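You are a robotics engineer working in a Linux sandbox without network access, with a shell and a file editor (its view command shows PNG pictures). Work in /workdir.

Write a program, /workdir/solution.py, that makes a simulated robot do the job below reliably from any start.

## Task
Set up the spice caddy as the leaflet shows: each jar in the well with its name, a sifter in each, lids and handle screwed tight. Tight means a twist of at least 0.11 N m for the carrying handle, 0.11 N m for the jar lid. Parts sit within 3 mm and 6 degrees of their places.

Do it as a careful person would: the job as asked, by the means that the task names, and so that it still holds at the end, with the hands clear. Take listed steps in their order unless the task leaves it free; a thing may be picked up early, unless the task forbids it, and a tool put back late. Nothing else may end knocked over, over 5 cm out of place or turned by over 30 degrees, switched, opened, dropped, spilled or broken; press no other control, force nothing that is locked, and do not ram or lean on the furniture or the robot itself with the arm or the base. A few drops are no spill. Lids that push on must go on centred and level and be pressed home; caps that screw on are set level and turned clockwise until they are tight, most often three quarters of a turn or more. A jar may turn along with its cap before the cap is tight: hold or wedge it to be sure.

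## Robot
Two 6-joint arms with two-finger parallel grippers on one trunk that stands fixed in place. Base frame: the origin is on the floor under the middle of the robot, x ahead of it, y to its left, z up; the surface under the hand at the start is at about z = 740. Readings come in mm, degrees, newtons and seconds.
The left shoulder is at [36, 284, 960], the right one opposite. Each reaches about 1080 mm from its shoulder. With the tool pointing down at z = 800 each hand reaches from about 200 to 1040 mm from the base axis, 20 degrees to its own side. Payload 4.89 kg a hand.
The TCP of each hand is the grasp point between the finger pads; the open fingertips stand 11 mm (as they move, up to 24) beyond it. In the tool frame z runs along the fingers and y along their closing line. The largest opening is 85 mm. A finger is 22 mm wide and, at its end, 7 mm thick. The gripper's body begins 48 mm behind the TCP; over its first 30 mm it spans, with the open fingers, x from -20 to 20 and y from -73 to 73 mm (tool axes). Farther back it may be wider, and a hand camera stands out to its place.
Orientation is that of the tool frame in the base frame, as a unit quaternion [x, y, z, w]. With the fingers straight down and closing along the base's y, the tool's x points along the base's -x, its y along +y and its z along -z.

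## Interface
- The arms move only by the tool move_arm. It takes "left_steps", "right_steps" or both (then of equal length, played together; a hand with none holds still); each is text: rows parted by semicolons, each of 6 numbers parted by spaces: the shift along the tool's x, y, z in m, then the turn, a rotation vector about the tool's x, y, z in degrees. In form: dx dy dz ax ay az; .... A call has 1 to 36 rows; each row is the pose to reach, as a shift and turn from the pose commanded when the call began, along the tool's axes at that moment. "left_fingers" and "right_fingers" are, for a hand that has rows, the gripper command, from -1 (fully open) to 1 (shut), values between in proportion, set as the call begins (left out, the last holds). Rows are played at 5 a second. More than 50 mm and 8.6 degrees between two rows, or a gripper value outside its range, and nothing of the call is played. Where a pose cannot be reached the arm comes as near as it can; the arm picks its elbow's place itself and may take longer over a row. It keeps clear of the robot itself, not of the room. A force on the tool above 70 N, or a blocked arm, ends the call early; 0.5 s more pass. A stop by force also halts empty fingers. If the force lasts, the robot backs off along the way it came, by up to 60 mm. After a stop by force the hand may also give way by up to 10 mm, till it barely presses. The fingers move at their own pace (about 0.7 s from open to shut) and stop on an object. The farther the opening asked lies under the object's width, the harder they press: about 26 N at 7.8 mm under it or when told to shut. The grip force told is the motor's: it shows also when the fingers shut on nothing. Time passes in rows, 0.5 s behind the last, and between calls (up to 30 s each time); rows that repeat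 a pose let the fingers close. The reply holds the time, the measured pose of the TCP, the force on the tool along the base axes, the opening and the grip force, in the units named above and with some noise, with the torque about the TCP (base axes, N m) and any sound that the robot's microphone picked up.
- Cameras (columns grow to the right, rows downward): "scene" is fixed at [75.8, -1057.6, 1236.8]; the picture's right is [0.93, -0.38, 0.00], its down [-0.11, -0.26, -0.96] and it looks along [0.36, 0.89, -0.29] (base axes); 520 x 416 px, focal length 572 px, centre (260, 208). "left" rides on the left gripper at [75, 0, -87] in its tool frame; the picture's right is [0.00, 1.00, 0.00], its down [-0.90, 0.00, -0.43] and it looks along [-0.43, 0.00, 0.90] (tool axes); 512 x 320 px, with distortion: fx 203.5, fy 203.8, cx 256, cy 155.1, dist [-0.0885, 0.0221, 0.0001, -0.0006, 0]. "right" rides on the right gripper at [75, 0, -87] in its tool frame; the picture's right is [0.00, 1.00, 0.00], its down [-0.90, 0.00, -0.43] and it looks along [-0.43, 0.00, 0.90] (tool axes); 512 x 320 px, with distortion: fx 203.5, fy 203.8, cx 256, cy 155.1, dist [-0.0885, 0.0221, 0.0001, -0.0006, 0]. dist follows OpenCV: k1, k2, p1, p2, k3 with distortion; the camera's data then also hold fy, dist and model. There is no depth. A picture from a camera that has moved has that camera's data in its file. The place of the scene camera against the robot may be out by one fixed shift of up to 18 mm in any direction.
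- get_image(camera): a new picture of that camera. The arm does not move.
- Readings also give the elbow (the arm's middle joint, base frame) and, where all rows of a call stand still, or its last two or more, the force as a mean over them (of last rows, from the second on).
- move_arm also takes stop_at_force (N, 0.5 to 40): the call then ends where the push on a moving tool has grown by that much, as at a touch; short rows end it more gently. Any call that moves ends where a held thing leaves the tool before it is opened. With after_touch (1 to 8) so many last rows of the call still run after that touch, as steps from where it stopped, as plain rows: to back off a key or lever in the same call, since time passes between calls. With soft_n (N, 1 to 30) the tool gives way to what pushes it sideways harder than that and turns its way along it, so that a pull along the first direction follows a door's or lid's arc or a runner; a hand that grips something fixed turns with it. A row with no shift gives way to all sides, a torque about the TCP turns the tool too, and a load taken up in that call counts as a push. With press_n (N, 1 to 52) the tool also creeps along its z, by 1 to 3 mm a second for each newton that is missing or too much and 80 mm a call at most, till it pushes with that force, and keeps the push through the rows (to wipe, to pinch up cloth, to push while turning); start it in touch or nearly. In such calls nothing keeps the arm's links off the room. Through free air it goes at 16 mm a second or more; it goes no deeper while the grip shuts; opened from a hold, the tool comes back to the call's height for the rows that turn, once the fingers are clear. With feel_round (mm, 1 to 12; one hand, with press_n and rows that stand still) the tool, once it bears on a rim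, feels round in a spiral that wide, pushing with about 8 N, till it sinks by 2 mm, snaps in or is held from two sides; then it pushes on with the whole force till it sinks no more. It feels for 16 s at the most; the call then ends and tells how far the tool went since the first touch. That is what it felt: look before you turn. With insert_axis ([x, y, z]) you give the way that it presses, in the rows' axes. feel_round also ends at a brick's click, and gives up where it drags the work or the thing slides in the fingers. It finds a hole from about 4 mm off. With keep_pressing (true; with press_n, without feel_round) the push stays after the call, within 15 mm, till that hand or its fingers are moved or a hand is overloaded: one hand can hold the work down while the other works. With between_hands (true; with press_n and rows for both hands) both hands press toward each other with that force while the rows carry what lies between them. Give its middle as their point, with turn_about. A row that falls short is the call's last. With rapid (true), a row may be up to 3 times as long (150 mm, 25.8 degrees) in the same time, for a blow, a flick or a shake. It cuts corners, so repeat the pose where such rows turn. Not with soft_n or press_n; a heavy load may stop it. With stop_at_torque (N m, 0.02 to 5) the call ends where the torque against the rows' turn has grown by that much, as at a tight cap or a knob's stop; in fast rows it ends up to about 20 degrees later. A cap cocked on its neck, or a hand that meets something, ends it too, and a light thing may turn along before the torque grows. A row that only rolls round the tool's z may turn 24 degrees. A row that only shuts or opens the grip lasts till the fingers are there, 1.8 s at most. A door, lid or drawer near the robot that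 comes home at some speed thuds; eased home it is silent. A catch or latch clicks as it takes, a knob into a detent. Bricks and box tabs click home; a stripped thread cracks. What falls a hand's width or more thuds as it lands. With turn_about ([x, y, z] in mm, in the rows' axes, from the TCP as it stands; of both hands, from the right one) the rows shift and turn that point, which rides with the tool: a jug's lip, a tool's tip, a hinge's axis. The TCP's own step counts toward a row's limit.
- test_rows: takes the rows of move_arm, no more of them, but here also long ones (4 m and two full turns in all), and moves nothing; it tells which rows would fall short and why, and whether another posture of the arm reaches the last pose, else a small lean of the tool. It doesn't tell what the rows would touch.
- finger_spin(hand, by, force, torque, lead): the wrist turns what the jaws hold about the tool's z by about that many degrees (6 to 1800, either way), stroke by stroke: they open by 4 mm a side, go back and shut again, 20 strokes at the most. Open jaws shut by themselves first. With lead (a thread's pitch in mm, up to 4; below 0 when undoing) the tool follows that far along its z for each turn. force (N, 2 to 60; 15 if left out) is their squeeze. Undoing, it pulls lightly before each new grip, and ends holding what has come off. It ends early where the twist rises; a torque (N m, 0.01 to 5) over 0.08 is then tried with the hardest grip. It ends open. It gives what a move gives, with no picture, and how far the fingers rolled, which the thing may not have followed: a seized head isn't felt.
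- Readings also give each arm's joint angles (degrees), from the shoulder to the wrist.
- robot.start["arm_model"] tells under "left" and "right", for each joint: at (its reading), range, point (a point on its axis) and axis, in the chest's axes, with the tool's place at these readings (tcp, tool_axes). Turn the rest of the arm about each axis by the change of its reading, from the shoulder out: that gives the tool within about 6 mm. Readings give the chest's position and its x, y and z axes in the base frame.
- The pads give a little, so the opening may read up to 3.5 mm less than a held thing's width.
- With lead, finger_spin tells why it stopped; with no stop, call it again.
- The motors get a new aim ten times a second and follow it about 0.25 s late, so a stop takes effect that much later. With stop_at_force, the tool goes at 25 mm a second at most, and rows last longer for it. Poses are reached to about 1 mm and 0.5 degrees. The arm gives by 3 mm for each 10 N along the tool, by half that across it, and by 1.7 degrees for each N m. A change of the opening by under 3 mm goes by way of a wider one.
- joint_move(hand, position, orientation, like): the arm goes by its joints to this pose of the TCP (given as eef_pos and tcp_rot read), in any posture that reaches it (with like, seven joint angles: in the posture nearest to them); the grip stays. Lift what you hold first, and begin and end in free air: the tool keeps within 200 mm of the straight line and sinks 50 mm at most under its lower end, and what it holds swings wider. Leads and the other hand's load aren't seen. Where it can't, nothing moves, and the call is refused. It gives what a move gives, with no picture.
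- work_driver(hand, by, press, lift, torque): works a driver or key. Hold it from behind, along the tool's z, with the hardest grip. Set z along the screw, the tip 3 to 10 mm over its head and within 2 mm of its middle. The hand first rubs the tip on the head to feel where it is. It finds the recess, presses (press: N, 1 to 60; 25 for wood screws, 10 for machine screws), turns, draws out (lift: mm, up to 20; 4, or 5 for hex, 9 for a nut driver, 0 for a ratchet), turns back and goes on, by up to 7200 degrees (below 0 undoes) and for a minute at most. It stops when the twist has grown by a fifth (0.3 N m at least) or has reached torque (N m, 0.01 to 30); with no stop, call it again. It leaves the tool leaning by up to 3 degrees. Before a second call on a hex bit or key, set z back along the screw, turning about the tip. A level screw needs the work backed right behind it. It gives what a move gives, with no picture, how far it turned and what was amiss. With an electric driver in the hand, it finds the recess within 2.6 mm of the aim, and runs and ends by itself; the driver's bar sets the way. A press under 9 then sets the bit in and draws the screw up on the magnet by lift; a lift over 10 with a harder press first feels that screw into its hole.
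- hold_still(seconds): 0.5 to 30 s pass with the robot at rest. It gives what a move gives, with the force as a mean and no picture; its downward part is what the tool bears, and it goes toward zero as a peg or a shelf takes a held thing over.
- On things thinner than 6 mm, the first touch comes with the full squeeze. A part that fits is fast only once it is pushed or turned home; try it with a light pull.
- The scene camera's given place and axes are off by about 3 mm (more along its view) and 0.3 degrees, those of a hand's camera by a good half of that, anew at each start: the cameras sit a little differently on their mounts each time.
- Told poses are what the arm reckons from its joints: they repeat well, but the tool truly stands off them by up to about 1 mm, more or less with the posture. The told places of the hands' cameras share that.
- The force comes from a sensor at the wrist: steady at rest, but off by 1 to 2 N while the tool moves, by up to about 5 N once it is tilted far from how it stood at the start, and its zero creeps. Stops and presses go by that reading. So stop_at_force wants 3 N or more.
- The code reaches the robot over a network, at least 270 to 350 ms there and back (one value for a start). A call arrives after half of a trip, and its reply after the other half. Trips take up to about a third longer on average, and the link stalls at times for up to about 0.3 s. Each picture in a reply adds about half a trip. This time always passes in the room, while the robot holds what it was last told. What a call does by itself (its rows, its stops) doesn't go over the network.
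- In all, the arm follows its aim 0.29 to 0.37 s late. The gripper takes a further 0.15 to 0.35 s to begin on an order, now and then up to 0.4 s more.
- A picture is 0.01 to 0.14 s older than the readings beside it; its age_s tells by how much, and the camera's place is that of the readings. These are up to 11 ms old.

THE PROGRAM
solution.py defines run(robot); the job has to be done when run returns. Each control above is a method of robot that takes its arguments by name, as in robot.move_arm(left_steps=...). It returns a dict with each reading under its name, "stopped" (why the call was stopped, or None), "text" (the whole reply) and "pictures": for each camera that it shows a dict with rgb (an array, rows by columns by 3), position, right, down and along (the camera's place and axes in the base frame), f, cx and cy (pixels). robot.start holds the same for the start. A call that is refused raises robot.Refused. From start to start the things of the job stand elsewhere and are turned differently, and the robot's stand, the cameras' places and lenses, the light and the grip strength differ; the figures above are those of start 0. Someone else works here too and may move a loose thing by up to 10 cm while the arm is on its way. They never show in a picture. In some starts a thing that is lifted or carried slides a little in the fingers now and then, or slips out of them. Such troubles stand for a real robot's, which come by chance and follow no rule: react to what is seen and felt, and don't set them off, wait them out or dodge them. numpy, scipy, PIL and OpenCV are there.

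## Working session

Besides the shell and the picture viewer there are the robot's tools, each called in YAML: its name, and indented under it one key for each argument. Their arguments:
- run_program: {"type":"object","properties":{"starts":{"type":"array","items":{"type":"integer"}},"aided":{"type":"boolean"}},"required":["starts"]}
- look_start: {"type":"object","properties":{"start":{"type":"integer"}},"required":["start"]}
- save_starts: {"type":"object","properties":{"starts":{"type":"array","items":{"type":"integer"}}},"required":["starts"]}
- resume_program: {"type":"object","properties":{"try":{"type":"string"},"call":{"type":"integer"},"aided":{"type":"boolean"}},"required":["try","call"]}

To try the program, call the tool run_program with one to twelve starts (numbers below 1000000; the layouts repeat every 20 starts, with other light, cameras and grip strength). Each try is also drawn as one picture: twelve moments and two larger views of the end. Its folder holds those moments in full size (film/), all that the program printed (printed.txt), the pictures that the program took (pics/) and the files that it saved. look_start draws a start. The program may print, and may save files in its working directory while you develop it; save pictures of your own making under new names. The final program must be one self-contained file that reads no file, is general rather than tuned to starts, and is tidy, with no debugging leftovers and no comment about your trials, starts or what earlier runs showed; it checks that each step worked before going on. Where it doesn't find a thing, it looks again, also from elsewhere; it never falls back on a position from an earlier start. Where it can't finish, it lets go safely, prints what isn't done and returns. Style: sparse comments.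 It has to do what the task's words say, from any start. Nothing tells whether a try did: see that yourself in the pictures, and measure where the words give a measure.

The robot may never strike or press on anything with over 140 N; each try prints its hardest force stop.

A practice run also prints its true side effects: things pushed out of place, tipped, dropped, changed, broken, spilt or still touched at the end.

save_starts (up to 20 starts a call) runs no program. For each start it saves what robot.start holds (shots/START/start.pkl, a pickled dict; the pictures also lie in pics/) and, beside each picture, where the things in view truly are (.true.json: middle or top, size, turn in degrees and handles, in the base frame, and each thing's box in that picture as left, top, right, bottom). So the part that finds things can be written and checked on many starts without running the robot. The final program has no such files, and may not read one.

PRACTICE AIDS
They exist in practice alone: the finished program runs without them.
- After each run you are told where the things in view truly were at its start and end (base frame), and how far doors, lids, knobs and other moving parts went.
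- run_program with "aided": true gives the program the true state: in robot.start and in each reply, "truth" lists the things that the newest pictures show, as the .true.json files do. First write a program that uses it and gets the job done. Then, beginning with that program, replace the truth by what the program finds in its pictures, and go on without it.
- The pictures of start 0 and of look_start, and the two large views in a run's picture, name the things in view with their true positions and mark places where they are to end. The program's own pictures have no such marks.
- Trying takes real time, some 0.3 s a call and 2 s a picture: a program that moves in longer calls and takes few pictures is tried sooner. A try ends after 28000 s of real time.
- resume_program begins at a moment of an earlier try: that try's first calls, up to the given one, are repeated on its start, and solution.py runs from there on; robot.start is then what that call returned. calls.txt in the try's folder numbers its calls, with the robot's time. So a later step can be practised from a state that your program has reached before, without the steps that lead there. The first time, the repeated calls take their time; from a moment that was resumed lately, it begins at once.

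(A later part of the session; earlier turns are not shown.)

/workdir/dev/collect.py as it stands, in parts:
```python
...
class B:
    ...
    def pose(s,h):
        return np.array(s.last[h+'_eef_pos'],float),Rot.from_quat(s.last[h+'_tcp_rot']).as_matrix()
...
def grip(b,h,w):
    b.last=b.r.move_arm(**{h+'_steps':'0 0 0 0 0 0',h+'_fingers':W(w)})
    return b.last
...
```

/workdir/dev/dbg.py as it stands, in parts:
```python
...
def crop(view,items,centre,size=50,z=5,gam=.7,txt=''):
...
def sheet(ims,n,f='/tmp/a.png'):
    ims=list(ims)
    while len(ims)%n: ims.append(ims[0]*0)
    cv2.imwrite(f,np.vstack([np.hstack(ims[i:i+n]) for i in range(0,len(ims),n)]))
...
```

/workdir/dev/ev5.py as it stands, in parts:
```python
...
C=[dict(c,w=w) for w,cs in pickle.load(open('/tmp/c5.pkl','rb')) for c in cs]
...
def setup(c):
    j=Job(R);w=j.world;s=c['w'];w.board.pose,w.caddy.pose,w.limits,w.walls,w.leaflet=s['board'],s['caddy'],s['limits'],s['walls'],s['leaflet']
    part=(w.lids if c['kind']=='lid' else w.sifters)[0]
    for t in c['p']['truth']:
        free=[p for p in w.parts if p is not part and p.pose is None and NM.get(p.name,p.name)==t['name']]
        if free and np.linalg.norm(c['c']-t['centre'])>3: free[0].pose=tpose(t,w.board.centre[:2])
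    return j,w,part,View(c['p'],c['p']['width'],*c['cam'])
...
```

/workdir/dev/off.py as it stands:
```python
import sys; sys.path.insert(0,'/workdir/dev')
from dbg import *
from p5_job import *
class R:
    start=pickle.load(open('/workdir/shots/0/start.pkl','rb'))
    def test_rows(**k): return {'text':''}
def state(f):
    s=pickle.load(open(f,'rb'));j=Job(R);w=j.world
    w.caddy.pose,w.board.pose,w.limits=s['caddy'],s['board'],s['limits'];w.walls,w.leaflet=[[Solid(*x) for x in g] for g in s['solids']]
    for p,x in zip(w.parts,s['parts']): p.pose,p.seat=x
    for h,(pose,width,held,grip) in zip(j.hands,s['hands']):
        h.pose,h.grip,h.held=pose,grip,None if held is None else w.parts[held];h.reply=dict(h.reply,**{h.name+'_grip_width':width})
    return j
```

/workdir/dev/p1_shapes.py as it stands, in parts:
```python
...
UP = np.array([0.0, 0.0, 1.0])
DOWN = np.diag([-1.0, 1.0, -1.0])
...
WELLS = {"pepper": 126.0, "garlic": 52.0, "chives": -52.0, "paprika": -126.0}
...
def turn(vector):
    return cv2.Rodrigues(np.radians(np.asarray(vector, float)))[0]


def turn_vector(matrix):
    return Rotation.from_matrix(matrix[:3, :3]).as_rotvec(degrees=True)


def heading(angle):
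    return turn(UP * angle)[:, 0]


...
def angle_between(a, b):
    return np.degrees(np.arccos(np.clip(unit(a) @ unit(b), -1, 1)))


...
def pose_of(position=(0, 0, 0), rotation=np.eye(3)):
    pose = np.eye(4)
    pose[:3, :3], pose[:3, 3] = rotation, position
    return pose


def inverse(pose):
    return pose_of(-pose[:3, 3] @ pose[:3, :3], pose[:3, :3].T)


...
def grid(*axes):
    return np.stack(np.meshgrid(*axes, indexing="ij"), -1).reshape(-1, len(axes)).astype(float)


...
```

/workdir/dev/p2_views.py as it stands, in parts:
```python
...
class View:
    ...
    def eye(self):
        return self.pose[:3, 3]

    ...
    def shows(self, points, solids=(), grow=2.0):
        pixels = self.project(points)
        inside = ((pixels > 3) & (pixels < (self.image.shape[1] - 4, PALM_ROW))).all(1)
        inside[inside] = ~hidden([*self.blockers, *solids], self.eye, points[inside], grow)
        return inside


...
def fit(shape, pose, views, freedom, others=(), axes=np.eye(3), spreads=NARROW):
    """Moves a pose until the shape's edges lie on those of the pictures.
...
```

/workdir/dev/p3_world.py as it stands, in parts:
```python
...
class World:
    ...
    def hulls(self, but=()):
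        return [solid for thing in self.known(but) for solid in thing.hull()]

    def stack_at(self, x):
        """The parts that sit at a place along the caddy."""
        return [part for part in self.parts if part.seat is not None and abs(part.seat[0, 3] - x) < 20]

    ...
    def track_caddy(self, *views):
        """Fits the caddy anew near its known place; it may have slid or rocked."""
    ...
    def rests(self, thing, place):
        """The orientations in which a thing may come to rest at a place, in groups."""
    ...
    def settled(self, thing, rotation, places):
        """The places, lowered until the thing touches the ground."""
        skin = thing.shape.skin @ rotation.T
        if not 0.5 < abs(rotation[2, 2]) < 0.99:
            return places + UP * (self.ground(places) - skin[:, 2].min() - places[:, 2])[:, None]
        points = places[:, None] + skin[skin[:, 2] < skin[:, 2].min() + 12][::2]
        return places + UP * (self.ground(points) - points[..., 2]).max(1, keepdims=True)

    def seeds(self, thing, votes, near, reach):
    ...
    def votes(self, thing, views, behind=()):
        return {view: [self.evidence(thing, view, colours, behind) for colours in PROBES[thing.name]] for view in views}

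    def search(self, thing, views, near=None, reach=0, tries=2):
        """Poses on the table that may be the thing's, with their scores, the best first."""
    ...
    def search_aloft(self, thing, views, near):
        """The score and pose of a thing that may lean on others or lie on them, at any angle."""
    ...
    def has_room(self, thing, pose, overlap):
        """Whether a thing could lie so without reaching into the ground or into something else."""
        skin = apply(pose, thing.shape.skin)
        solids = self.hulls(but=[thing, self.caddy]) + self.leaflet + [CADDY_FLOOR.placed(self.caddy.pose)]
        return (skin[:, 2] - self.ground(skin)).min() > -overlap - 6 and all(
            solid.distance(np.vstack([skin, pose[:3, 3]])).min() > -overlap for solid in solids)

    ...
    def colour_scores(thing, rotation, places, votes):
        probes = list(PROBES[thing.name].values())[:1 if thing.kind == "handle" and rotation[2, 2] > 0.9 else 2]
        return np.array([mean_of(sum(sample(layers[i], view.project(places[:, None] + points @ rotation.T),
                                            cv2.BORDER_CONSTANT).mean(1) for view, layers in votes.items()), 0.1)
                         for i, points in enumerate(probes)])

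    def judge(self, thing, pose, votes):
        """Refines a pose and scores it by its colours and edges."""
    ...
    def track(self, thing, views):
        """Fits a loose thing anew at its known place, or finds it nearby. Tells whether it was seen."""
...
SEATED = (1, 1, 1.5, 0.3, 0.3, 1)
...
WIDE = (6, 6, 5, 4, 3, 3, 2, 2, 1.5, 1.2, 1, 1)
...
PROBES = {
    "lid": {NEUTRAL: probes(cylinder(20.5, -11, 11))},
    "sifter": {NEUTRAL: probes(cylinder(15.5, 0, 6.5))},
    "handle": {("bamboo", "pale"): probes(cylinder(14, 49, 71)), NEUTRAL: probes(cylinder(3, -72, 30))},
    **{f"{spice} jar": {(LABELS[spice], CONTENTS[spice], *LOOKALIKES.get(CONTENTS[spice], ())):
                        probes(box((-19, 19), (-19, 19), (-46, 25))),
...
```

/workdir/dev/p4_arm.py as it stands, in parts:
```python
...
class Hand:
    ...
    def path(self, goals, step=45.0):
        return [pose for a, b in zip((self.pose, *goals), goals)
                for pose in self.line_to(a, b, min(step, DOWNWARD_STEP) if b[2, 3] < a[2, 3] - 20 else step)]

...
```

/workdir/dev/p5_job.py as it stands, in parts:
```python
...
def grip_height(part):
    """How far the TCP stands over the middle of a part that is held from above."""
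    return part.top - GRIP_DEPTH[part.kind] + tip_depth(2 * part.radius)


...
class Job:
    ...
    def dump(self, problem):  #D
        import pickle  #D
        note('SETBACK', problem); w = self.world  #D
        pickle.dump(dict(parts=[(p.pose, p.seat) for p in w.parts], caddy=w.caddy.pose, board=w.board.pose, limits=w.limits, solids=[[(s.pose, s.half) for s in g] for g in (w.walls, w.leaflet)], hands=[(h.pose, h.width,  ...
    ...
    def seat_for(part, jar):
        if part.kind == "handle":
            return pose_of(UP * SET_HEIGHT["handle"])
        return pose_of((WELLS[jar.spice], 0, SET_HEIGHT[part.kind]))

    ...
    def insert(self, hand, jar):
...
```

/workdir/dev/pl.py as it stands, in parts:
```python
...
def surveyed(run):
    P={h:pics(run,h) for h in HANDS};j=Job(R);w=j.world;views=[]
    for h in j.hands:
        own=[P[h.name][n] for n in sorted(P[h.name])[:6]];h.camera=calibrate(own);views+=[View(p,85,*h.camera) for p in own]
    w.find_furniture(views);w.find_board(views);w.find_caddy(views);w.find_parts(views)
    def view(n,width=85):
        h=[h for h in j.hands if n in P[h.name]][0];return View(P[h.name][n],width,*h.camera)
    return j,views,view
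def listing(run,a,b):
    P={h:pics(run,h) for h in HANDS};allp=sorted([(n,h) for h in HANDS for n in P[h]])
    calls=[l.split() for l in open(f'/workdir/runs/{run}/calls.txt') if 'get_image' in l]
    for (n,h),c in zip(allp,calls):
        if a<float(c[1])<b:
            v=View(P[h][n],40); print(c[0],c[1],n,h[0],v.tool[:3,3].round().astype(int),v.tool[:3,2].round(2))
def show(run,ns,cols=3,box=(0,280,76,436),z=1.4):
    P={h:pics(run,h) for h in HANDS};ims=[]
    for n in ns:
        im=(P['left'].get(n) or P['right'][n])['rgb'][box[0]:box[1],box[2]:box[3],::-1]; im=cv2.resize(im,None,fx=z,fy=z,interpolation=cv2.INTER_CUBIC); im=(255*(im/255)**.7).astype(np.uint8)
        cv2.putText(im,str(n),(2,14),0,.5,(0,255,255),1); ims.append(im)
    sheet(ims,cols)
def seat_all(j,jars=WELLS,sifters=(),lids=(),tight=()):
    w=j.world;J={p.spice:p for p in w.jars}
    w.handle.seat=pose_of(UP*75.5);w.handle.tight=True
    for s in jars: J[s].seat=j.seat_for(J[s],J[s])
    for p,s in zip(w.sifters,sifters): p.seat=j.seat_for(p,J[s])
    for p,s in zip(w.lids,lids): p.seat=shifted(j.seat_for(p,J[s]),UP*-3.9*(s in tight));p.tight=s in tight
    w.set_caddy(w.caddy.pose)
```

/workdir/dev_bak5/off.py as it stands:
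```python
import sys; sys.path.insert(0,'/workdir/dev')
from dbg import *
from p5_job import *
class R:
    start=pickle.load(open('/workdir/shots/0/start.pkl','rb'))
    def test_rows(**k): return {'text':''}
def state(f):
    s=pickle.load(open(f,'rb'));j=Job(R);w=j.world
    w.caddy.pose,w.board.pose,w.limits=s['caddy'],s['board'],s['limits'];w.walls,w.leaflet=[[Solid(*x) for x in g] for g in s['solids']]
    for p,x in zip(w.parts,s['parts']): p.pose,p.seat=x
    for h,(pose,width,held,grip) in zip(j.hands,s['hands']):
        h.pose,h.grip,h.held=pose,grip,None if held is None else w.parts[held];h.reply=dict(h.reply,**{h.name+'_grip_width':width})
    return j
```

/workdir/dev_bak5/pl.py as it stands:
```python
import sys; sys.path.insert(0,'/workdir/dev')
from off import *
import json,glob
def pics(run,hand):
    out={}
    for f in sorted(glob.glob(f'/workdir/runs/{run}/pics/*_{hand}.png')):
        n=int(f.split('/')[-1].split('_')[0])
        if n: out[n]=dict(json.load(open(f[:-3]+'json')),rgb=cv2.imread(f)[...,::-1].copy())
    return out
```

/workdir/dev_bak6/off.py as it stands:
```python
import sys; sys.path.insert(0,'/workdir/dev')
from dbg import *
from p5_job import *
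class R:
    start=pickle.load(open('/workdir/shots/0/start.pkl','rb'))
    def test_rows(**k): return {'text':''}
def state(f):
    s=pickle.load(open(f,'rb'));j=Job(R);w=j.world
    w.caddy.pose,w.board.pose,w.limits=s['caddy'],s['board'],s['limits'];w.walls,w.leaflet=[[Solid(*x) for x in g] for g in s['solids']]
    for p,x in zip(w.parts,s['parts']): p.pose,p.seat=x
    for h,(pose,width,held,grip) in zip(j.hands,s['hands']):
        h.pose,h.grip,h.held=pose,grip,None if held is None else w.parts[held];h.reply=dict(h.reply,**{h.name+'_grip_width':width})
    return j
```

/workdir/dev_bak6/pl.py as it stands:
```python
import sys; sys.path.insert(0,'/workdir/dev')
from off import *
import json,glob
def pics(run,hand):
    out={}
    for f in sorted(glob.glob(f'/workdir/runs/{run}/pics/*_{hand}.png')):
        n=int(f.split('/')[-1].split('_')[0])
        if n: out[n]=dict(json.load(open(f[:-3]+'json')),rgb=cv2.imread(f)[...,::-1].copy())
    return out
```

```bash
cd /workdir; cat > /tmp/e6.py <<'E'
import sys; sys.path.insert(0,"/workdir/dev")
from ev5 import *
import pl
def scan(part,v,grip):
    axes=v.tool[:3,:3];out=[];expected=v.tool@grip
    for swing in range(-30,31,5):
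        best=max((fit(part.shape, pose_of(expected[:3,3]-slide*UP+axes[:,0]*dx,turn(axes[:,1]*swing)@expected[:3,:3]), [v], (3, 0.2, 3, 0.2, 4, 0.2), axes=axes) for slide in (-6,-3,0,3,6,9) for dx in (0,)),key=second)
        d=inverse(v.tool)@best[0];out.append((best[1],swing,turn_vector(d[:3,:3]@grip[:3,:3].T)[1],(d-grip)[:3,3],best[0]))
    return out
def one(c):
    j,w,part,v=setup(c)
    return c['i'],scan(part,v,c['p']['grip'])
if __name__=='__main__':
    j,views,view=pl.surveyed('028_start107');lid=j.world.lids[0];grip=inverse(pose_of(UP*grip_height(lid),DOWN))
    for n in (428,447,500):
        print(n,[('%.2f %d>%.0f'%o[:3],o[3].round(1)) for o in scan(lid,view(n,42),grip)])
    RR=mp.Pool().map(one,[c for c in C if c['tag']=='held' and c['kind']=='lid' and c['run'][:3]>='022'],1)
    pickle.dump(RR,open('/tmp/r6.pkl','wb'))
    for i,out in RR:
        c=C[i];near=max([o for o in out if abs(o[1])<=5],key=first);far=max([o for o in out if abs(o[2])>10]+[(0,0,0,0,np.eye(4))],key=first)
        if far[0]>near[0]-0.03: print(i,c['run'],c['n'],'near %.2f (%.0f)'%(near[0],near[2]),'far %.2f (%.0f)'%(far[0],far[2]),far[3],'true tilt %d had %.0f far %.0f'%(c['tilt'],c['had'],angle_between(far[4][:3,2],UP)),c['e'])
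    print(len(RR),np.percentile([max([o for o in out if abs(o[1])<=5],key=first)[0] for i,out in RR],(0,5,25,50)))
E
time timeout 570 python3 /tmp/e6.py
```

```text
428 [('0.62 -30>-31', array([ 2.60,  0.00, -1.00])), ('0.66 -25>-24', array([ 4.70,  0.00, -2.40])), ('0.63 -20>-23', array([ 4.40,  0.00, -1.80])), ('0.57 -15>-12', array([1.10, 0.10, 1.30])), ('0.80 -10>-1', array([-0.10,  0.00,  1.50])), ('0.81 -5>-1', array([-0.10,  0.00,  1.40])), ('0.81 0>-1', array([-0.10,  0.00,  1.50])), ('0.81 5>-1', array([-0.20,  0.00,  1.60])), ('0.80 10>-1', array([-0.10,  0.00,  1.40])), ('0.62 15>9', array([ 0.10, -0.00, -0.20])), ('0.41 20>20', array([ 0.90,  0.00, -5.20])), ('0.40 25>21', array([ 0.00, -0.00, -3.70])), ('0.36 30>31', array([0.70, 0.00, 4.20]))]
447 [('0.46 -30>-30', array([-0.20,  0.20,  2.20])), ('0.50 -25>-26', array([1.20, 0.10, 1.20])), ('0.43 -20>-22', array([0.00, 0.10, 2.40])), ('0.42 -15>-14', array([ 1.70, -0.00,  0.80])), ('0.40 -10>-13', array([ 2.00, -0.10,  0.60])), ('0.38 -5>-7', array([0.30, 0.10, 2.00])), ('0.36 0>-1', array([-0.30,  0.10,  1.70])), ('0.41 5>9', array([-1.50,  0.00,  0.50])), ('0.46 10>17', array([ 2.20, -0.20, -5.30])), ('0.47 15>17', array([ 2.20, -0.20, -5.50])), ('0.74 20>23', array([-0.70, -0.20, -4.70])), ('0.75 25>23', array([-0.80, -0.10, -4.60])), ('0.75 30>24', array([-0.70, -0.10, -4.70]))]
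500 [('0.41 -30>-30', array([0.60, 0.00, 1.00])), ('0.41 -25>-25', array([ 1.00, -0.00,  1.10])), ('0.38 -20>-23', array([ 1.40, -0.00,  1.00])), ('0.40 -15>-14', array([2.50, 0.00, 0.10])), ('0.38 -10>-12', array([2.10, 0.10, 0.70])), ('0.36 -5>-3', array([1.00, 0.00, 0.80])), ('0.35 0>-3', array([0.70, 0.10, 1.10])), ('0.37 5>7', array([ 1.60, -0.10, -1.90])), ('0.41 10>16', array([ 1.40, -0.20, -4.50])), ('0.61 15>21', array([-1.60, -0.20, -3.20])), ('0.77 20>23', array([-0.80, -0.10, -4.60])), ('0.77 25>23', array([-0.70, -0.10, -4.70])), ('0.77 30>23', array([-0.80, -0.10, -4.60]))]
615 022_start50 108 near 0.77 (-3) far 0.78 (18) [-5.64 -0.01  7.86] true tilt 180 had 177 far 162 [ 2.20 -2.80 -9.30]
616 022_start50 109 near 0.90 (6) far 0.89 (13) [ 7.38  0.01 -5.88] true tilt 96 had 96 far 103 [ 0.50 -2.00 -0.20]
1177 026_start1 75 near 0.41 (8) far 0.89 (-29) [-2.78  0.04 -0.83] true tilt 28 had 7 far 29 [ 0.10 -1.00  0.30]
1178 026_start1 76 near 0.81 (-17) far 0.91 (-24) [-2.35  0.05  1.44] true tilt 28 had 24 far 32 [ 0.70 -0.30 -0.40]
1179 026_start1 77 near 0.72 (-2) far 0.71 (-24) [-4.04  0.05 -0.83] true tilt 4 had 2 far 24 [ 0.50  0.50 -2.80]
1187 026_start1 91 near 0.68 (4) far 0.71 (18) [-4.69 -0.06  7.51] true tilt 180 had 180 far 162 [ 0.70 -0.80 -0.10]
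1188 026_start1 92 near 0.92 (1) far 0.91 (11) [0.11 0.01 2.11] true tilt 90 had 90 far 101 [ 0.30 -0.40  0.30]
1273 026_start18 60 near 0.71 (1) far 0.71 (-24) [ 5.08  0.01 -2.93] true tilt 1 had 0 far 24 [ 0.80  0.90 -0.20]
1281 026_start18 68 near 0.71 (-2) far 0.70 (-24) [ 4.42  0.01 -3.29] true tilt 0 had 0 far 24 [ 1.80  1.70 -0.40]
1288 026_start18 78 near 0.75 (-1) far 0.72 (-23) [ 4.67 -0.01 -2.57] true tilt 0 had 0 far 24 [0.80 0.60 0.20]
1291 026_start18 81 near 0.70 (-2) far 0.74 (-24) [ 4.05 -0.02 -3.50] true tilt 2 had 0 far 24 [ 1.10  0.40 -0.60]
1324 026_start19 77 near 0.82 (-17) far 0.84 (-18) [-3.99 -0.05  4.76] true tilt 17 had 16 far 17 [-1.40  0.10  0.30]
99 [0.41 0.68 0.75 0.80]
real	1m29.031s
user	2m12.874s
sys	0m1.463s
```

```bash
cd /workdir; cat > /tmp/v.py <<'E'
import sys; sys.path.insert(0,'/workdir/dev')
from pl import *
j,views,view=surveyed('028_start107');w=j.world
seat_all(j,WELLS,WELLS,('pepper','garlic','chives'),('pepper','garlic','chives'))
lid=w.lids[3];lid.pose=None
V=[view(n) for n in (598,600,602)];print(w.track_caddy(*V));p3_world.VERBOSE=True
s,p=w.search_aloft(lid,V,np.array([631,121,875]));print(s,p)
seat=w.caddy.pose@j.seat_for(lid,w.jars[3]);votes=w.votes(lid,V,behind=[w.caddy])
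st=w.stack_at(-126);others=w.hulls(but=[lid,*st]);print('cocked')
R_=[]
for a in range(0,360,45):
    p,ag,n=fit(lid.shape,seat@pose_of(UP*7,turn(heading(a)*20)),V,(6,6,6,12,12,12),others,spreads=WIDE);print(a,p[:3,3],p[:3,2],ag,n,w.has_room(lid,p,8),w.judge(lid,p,votes)[0]);R_.append((ag,p))
for v in V+[view(539,56),view(588,54)]:
    print('seated',fit(lid.shape,seat,[v],SEATED,others,w.caddy.pose[:3,:3])[1],'cocked',max(fit(lid.shape,seat@pose_of(UP*7,turn(heading(a)*20)),[v],(2,2,2,5,5,5),others)[1] for a in range(0,360,45)))
sheet([crop(v,[(lid.shape,max(R_,key=first)[1])],seat[:3,3],50,4) for v in V],3)
E
python3 /tmp/v.py
```

```text
True
peak [621.00 121.00 820.00]
0.0 None
cocked
     lid [632.59 122.09 873.16] [-0.45 -0.09  0.89] 0.81 0.66 176
0 [632.58 122.08 873.16] [-0.45 -0.08  0.89] 0.6511251418155131 191 True 0.37365500308345095
     lid [632.62 122.08 873.31] [-0.45 -0.09  0.89] 0.79 0.66 174
45 [632.62 122.04 873.31] [-0.45 -0.08  0.89] 0.6656237295902151 193 True 0.364805186040941
     lid [632.61 122.07 873.26] [-0.45 -0.09  0.89] 0.78 0.65 177
90 [632.61 122.07 873.26] [-0.45 -0.09  0.89] 0.6578951122252693 193 True 0.35762454794900767
     lid [632.57 122.09 873.14] [-0.44 -0.09  0.89] 0.79 0.66 175
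135 [632.56 122.12 873.14] [-0.44 -0.09  0.89] 0.6541587284562037 210 True 0.3620902138502317
     lid [632.07 122.04 871.83] [-0.32 -0.08  0.94] 0.84 0.56 192
180 [632.01 122.13 871.82] [-0.32 -0.09  0.94] 0.5273828370284422 212 True 0.30676936803595184
     lid [630.70 122.23 871.66] [-0.15 -0.10  0.98] 0.85 0.49 198
225 [630.67 122.18 871.66] [-0.15 -0.10  0.98] 0.47492814063122 215 True 0.2589503852113094
     lid [630.50 121.65 871.79] [-0.15 -0.04  0.99] 0.84 0.48 197
270 [630.44 121.61 871.79] [-0.15 -0.03  0.99] 0.4693520659145733 215 True 0.2522518480016943
     lid [630.47 121.26 871.98] [-0.17  0.01  0.99] 0.85 0.48 199
315 [630.53 121.12 871.98] [-0.17  0.02  0.99] 0.464496442850397 215 True 0.253850354535028
seated 0.3056212494213396 cocked 0.7222020011173861
seated 0.15867787296844432 cocked 0.6626567282503727
seated 0.14291496276098636 cocked 0.6155216540160665
seated 0.3541032855016823 cocked 0.5286658331445829
seated 0.11880242489953535 cocked 0.8154841066583124
```

View /tmp/a.png

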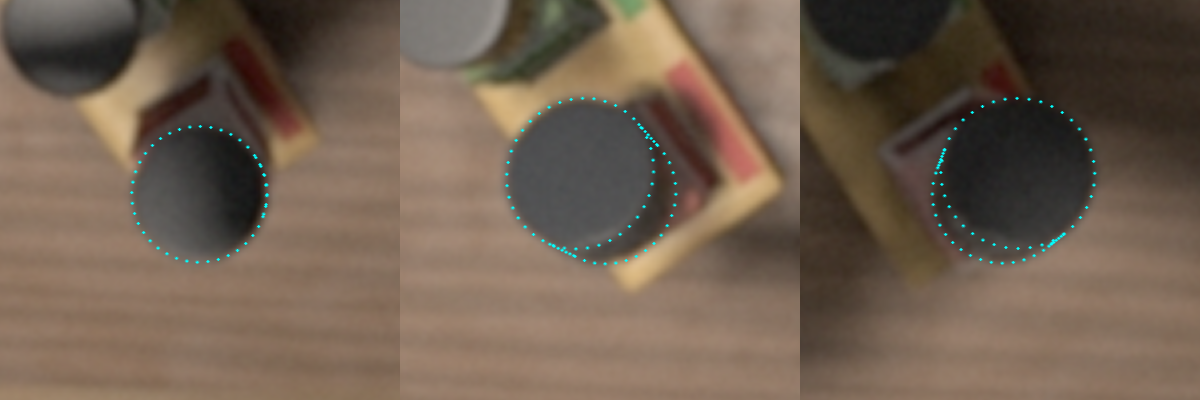

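```bash
cd /workdir; cat > /tmp/v.py <<'E'
import sys; sys.path.insert(0,'/workdir/dev')
from pl import *
listing('028_start109',490,600)
E
python3 /tmp/v.py
```

```text
227 495.7 268 l [ 558   67 1029] [-0.00 -0.00 -1.00]
229 501.9 270 l [ 637  138 1030] [ 0.00  0.00 -1.00]
231 509.3 272 l [ 638   -4 1030] [ 0.00  0.00 -1.00]
234 532.6 276 l [431 106 814] [ 0.64  0.18 -0.75]
237 536.4 279 l [441 119 821] [ 0.54  0.02 -0.84]
243 556.1 285 l [593  96 940] [-0.01  0.00 -1.00]
248 568.4 291 l [592  96 942] [-0.00 -0.00 -1.00]
251 575.1 294 l [ 480  310 1070] [-0.18 -0.00 -0.98]
252 575.6 295 r [ 479 -130 1070] [-0.18  0.00 -0.98]
254 578.1 297 l [ 640  309 1071] [-0.17 -0.00 -0.98]
255 578.5 298 r [ 640 -130 1070] [-0.18  0.00 -0.98]
257 580.9 300 l [ 800  311 1070] [-0.00 -0.00 -1.00]
258 581.5 301 r [ 800 -129 1071] [ 0.00 -0.00 -1.00]
260 584.2 303 l [ 799  100 1072] [-0.00 -0.00 -1.00]
261 584.7 304 r [ 799 -340 1070] [ 0.00 -0.00 -1.00]
263 587.3 306 l [ 640  100 1070] [-0.17 -0.00 -0.99]
264 587.9 307 r [ 639 -339 1070] [-0.18  0.00 -0.98]
266 590.4 309 l [ 479  101 1071] [-0.18 -0.00 -0.98]
267 590.9 310 r [ 480 -340 1070] [-0.18  0.00 -0.98]
```

```bash
cd /workdir; cat > /tmp/v.py <<'E'
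import sys; sys.path.insert(0,'/workdir/dev')
from pl import *
show('028_start109',[268,270,272],3,z=1.4);a=cv2.imread('/tmp/a.png')
show('028_start110',[136,142,196],3,z=1.4);cv2.imwrite('/tmp/a.png',np.vstack([a,cv2.imread('/tmp/a.png')]))
j,views,view=surveyed('028_start110');w=j.world
for p in w.jars: print(p.name,p.centre,p.axis)
jar=w.jars[2];V=[view(n) for n in (142,145,147)];p3_world.VERBOSE=True;print(w.track(jar,[view(136,70)]),jar.centre);print(w.search(jar,V,jar.centre,100,1))
E
python3 /tmp/v.py; sed -n 105,113p runs/028_start110/calls.txt;sed -n 133,140p runs/028_start110/calls.txt
```

```text
pepper jar [646.86 257.69 802.07] [-0.00 -0.00  1.00]
garlic jar [ 793.43 -146.91  801.99] [-0.00 -0.00  1.00]
chives jar [467.76  48.74 762.00] [-0.67  0.74  0.00]
105 239.0 s move_arm
106 239.5 s test_rows
107 245.4 s move_arm
108 245.8 s get_image
109 247.5 s move_arm
110 249.1 s move_arm
111 249.5 s test_rows
112 251.2 s move_arm
113 256.7 s move_arm
133 324.1 s move_arm
134 324.4 s get_image
135 326.1 s move_arm
136 328.0 s move_arm
137 328.3 s test_rows
138 330.0 s move_arm
139 335.8 s move_arm
140 338.4 s move_armTraceback (most recent call last):
  File "/tmp/v.py", line 6, in <module>
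    for p in w.jars: print(p.name,p.centre,p.axis)
                                  ^^^^^^^^
  File "/workdir/dev/p3_world.py", line 24, in centre
    return self.pose[:3, 3]
           ~~~~~~~~~^^^^^^^
TypeError: 'NoneType' object is not subscriptable
```

View /tmp/a.png

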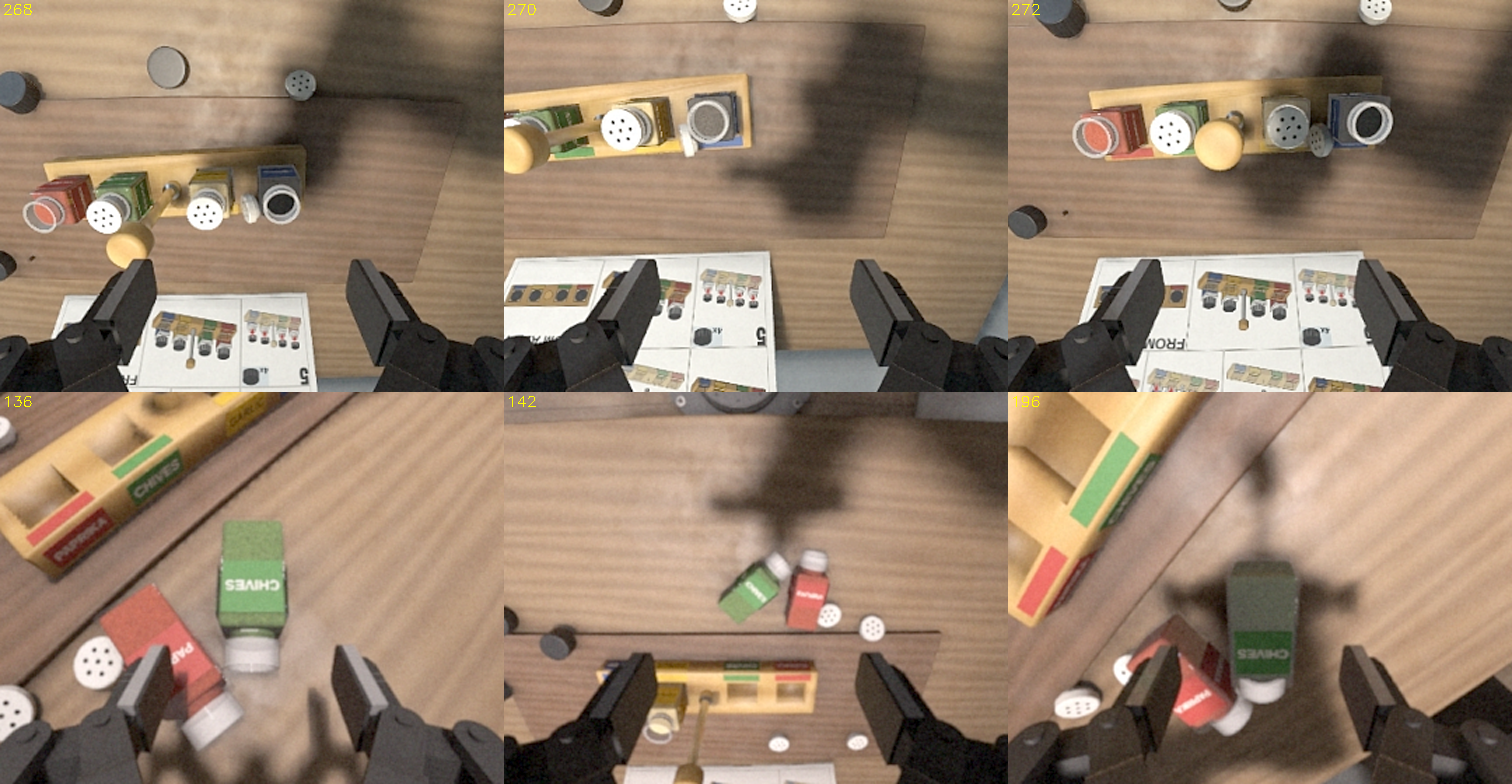

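```bash
cd /workdir; cat > /tmp/v.py <<'E'
import sys; sys.path.insert(0,'/workdir/dev')
from pl import *
j,views,view=surveyed('028_start110');w=j.world
for p in w.parts: print(p.name,p.pose is not None and (p.centre,p.axis))
jar=w.jars[3];p3_world.VERBOSE=True
for p in w.parts[4:]: p.pose=None
print(w.seeds(jar,w.votes(jar,views),None,0));w.search(jar,views,tries=3)
sheet([crop(v,[],(470,117,762),60,2.5) for v in views],6)
E
python3 /tmp/v.py
```

```text
pepper jar (array([646.86, 257.69, 802.07]), array([-0.00, -0.00,  1.00]))
garlic jar (array([ 793.43, -146.91,  801.99]), array([-0.00, -0.00,  1.00]))
chives jar (array([467.76,  48.74, 762.00]), array([-0.67,  0.74,  0.00]))
paprika jar False
handle (array([ 462.93, -141.12,  753.65]), array([-0.99,  0.10,  0.05]))
sifter (array([767.00, 232.51, 759.00]), array([-0.00, -0.00,  1.00]))
sifter (array([766.89,  89.74, 759.00]), array([-0.00,  0.00,  1.00]))
sifter (array([537.72, 217.94, 754.09]), array([-0.58,  0.02,  0.82]))
sifter (array([515.40, 152.43, 747.01]), array([0.00, 0.00, 1.00]))
lid (array([ 651.24, -398.58,  760.40]), array([-0.02, -0.38,  0.92]))
lid (array([ 840.82, -353.85,  757.13]), array([ 0.32, -0.01,  0.95]))
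lid (array([ 552.35, -248.84,  764.01]), array([-0.00,  0.00,  1.00]))
lid (array([ 520.76, -343.84,  751.59]), array([-0.02,  0.02,  1.00]))
[[ 490.00  114.00  740.00]
 [ 642.00  278.00  740.00]
 [ 622.00 -178.00  740.00]
 [ 618.00 -138.00  740.00]
 [1074.00  134.00  740.00]
 [1074.00 -190.00  740.00]
 [1070.00   26.00  740.00]]
     paprika jar [468.97  98.69 790.01] [ 0.00 -0.00  1.00] 0.82 0.14 1433
     paprika jar [464.04 112.28 761.99] [0.15 0.99 0.00] 0.88 0.21 1201
     paprika jar [460.50 112.74 761.99] [0.18 0.98 0.00] 0.78 0.22 1195
     paprika jar [641.10 262.61 774.00] [0.98 0.21 0.00] 0.08 0.12 704
     paprika jar [638.94 265.44 774.00] [ 0.89 -0.46  0.00] 0.07 0.13 461
     paprika jar [646.04 258.11 802.00] [-0.00 -0.00  1.00] 0.46 0.69 90
     paprika jar [ 608.23 -156.95  774.00] [ 0.11  0.99 -0.00] 0.02 0.24 595
     paprika jar [ 608.00 -159.54  774.00] [-0.07 -1.00 -0.00] 0.09 0.18 946
     paprika jar [ 597.32 -151.37  774.00] [-1.00  0.05  0.00] 0.02 0.18 1249
```

```bash
cd /workdir; cat > /tmp/v.py <<'E'
import sys,time; sys.path.insert(0,'/workdir/dev')
from pl import *
j,views,view=surveyed('028_start110');w=j.world
thing=w.jars[3];self=w
for p in w.parts[4:]: p.pose=None
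votes=w.votes(thing,views);seed=w.seeds(thing,votes,None,0)[0]
spot=seed+UP*32
closest = sorted(views, key=lambda v: np.linalg.norm(v.eye - spot) + 300 * (not v.shows(spot[None])[0]));vv={x:votes[x] for x in closest[:5]}
def best_place(rotation, middle, step):
        places = self.settled(thing, rotation, middle + step * grid(range(-2, 3), range(-2, 3), [0]))
        scores = self.colour_scores(thing, rotation, places, vv).mean(0)
        return scores.max(), rotation, places[scores.argmax()]
mark=next(iter(PROBES[thing.name].values())).mean(0)
for group in self.rests(thing, seed):
    for r in group:
        s,r,pl=best_place(r,best_place(r,best_place(r, seed-r@mark, thing.radius / 3.5)[2],4)[2],1.5)
        t0=time.time();s2,p=w.judge(thing,pose_of(pl,r),vv)
        print(round(s,3),r[:,2],pl,round(s2,3),p[:3,3],p[:3,2],'%.2f'%(time.time()-t0))
ims=[]
for v,l in vv.items():
    ims.append(crop(v,[],(470,117,762),60,2.5))
for k in (0,1):
  for v,l in vv.items():
    v2=copy.copy(v);v2.image=np.dstack([l[k][...,0],l[k][...,1]-l[k][...,0],0*l[k][...,0]]).astype(np.float32)*255;ims.append(crop(v2,[],(470,117,762),60,2.5))
sheet(ims,5)
E
python3 /tmp/v.py
```

```text
0.811 [0.00 0.00 1.00] [479.93 116.50 790.00] -0.0 [483.68 115.17 790.01] [-0.00  0.00  1.00] 0.17
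0.829 [0.00 0.00 1.00] [470.93 109.21 790.00] -0.005 [468.71 110.79 790.00] [-0.00  0.00  1.00] 0.18
0.825 [0.00 0.00 1.00] [474.93 113.00 790.00] -0.004 [476.21 112.86 790.01] [ 0.00 -0.00  1.00] 0.18
0.821 [0.00 0.00 1.00] [478.93 108.50 790.00] -0.002 [478.73 110.42 790.00] [0.00 0.00 1.00] 0.20
0.813 [0.00 0.00 1.00] [473.43 106.00 790.00] -0.008 [475.33 109.78 790.00] [ 0.00 -0.00  1.00] 0.19
0.856 [0.00 0.00 1.00] [470.93  99.93 790.00] -0.0 [468.97  98.69 790.01] [ 0.00 -0.00  1.00] 0.15
0.835 [1.00 0.00 0.00] [490.43 115.50 762.00] 0.127 [486.74 115.05 762.00] [ 0.99 -0.16 -0.00] 0.16
0.821 [0.98 0.17 0.00] [489.27 115.82 762.00] 0.127 [486.74 115.16 762.00] [ 0.99 -0.15  0.00] 0.17
0.819 [0.94 0.34 0.00] [484.80 116.59 762.00] 0.038 [487.12 115.79 762.00] [0.96 0.27 0.00] 0.19
0.833 [0.87 0.50 0.00] [484.02 112.96 762.00] 0.038 [486.18 115.62 762.00] [0.95 0.32 0.00] 0.18
0.839 [0.77 0.64 0.00] [485.47 116.96 762.00] 0.0 [489.35 116.65 762.00] [ 0.79  0.61 -0.00] 0.16
0.853 [0.64 0.77 0.00] [480.18 106.26 762.00] 0.0 [486.13 106.08 762.00] [0.52 0.85 0.00] 0.16
0.872 [0.50 0.87 0.00] [474.68 115.31 762.00] -0.0 [477.62 111.63 762.00] [0.56 0.83 0.00] 0.16
0.909 [0.34 0.94 0.00] [471.52 111.30 762.00] 0.0 [463.72 114.13 762.00] [0.26 0.96 0.00] 0.18
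0.911 [0.17 0.98 0.00] [469.75 110.27 762.00] 0.0 [460.50 112.74 761.99] [0.18 0.98 0.00] 0.16
0.868 [0.00 1.00 0.00] [473.43 110.43 762.00] 0.0 [464.04 112.28 761.99] [0.15 0.99 0.00] 0.16
0.861 [-0.17  0.98  0.00] [466.11 107.77 762.00] 0.0 [463.18 106.00 762.00] [-0.20  0.98  0.00] 0.16
0.843 [-0.34  0.94  0.00] [469.84 114.58 762.00] 0.0 [462.77 111.30 762.00] [-0.25  0.97 -0.00] 0.16
0.829 [-0.50  0.87  0.00] [472.18 116.81 762.00] 0.0 [466.83 109.15 762.00] [-0.52  0.86  0.00] 0.18
0.819 [-0.64  0.77  0.00] [473.68 106.26 762.00] 0.002 [470.07 106.76 762.00] [-0.62  0.79 -0.00] 0.16
0.812 [-0.77  0.64  0.00] [467.89 119.25 762.00] 0.032 [471.87 115.91 762.00] [-0.86  0.51  0.00] 0.19
0.832 [-0.87  0.50  0.00] [465.84 117.75 762.00] 0.185 [472.08 117.04 762.00] [-0.99  0.15  0.00] 0.18
0.832 [-0.94  0.34  0.00] [466.06 117.59 762.00] 0.185 [472.07 117.04 761.99] [-0.99  0.15  0.00] 0.16
0.864 [-0.98  0.17  0.00] [470.87 116.82 762.00] 0.186 [472.09 117.04 761.99] [-0.99  0.15 -0.00] 0.15
0.828 [-1.00  0.00  0.00] [466.93 101.43 762.00] 0.008 [470.45 105.97 762.00] [-0.99 -0.15  0.00] 0.11
0.82 [-0.98 -0.17  0.00] [471.09 115.96 762.00] 0.185 [472.08 117.03 762.00] [-0.99  0.15 -0.00] 0.14
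0.808 [-0.94 -0.34  0.00] [470.56 114.19 762.00] 0.0 [470.95 112.41 762.00] [-0.91 -0.42  0.00] 0.12
0.812 [-0.87 -0.50  0.00] [463.62 107.04 762.00] 0.0 [466.11 110.19 762.00] [-0.93 -0.37 -0.00] 0.13
0.795 [-0.77 -0.64  0.00] [471.89 115.25 762.00] 0.0 [471.13 110.31 762.00] [-0.82 -0.58 -0.00] 0.13
0.783 [-0.64 -0.77  0.00] [474.47 117.03 762.00] 0.0 [478.65 113.84 762.00] [-0.64 -0.77  0.00] 0.12
0.781 [-0.50 -0.87  0.00] [478.46 117.48 762.00] 0.0 [488.90 116.27 761.99] [-0.35 -0.93  0.00] 0.13
0.788 [-0.34 -0.94  0.00] [471.34 107.42 762.00] 0.0 [466.32 113.81 762.00] [-0.45 -0.89  0.00] 0.08
0.787 [-0.17 -0.98  0.00] [471.61 109.95 762.00] 0.0 [462.56 121.93 762.00] [-0.33 -0.94  0.00] 0.10
0.79 [-0.00 -1.00  0.00] [470.43 106.79 762.00] 0.0 [464.56 102.15 762.00] [ 0.13 -0.99  0.00] 0.10
0.785 [ 0.17 -0.98  0.00] [477.75 113.95 762.00] 0.005 [486.48 118.56 762.00] [ 0.23 -0.97  0.00] 0.11
0.791 [ 0.34 -0.94  0.00] [479.52 108.92 762.00] -0.012 [487.95 112.54 762.00] [ 0.47 -0.88  0.00] 0.11
0.797 [ 0.50 -0.87  0.00] [478.68 102.62 762.00] -0.024 [478.65  99.48 762.00] [ 0.56 -0.83  0.00] 0.12
0.808 [ 0.64 -0.77  0.00] [485.68 103.46 762.00] -0.01 [486.55 109.27 762.00] [ 0.69 -0.72  0.00] 0.14
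0.8 [ 0.77 -0.64  0.00] [483.97 105.75 762.00] 0.022 [486.49 111.68 762.00] [ 0.86 -0.51  0.00] 0.13
0.795 [ 0.87 -0.50  0.00] [485.02 111.25 762.00] 0.126 [486.70 114.95 762.00] [ 0.99 -0.17 -0.00] 0.13
0.788 [ 0.94 -0.34  0.00] [487.30 108.91 762.00] 0.127 [486.71 114.96 762.00] [ 0.99 -0.17 -0.00] 0.14
0.788 [ 0.98 -0.17  0.00] [487.77  98.11 762.00] -0.011 [487.16  94.93 762.00] [ 0.98 -0.19 -0.00] 0.11
```

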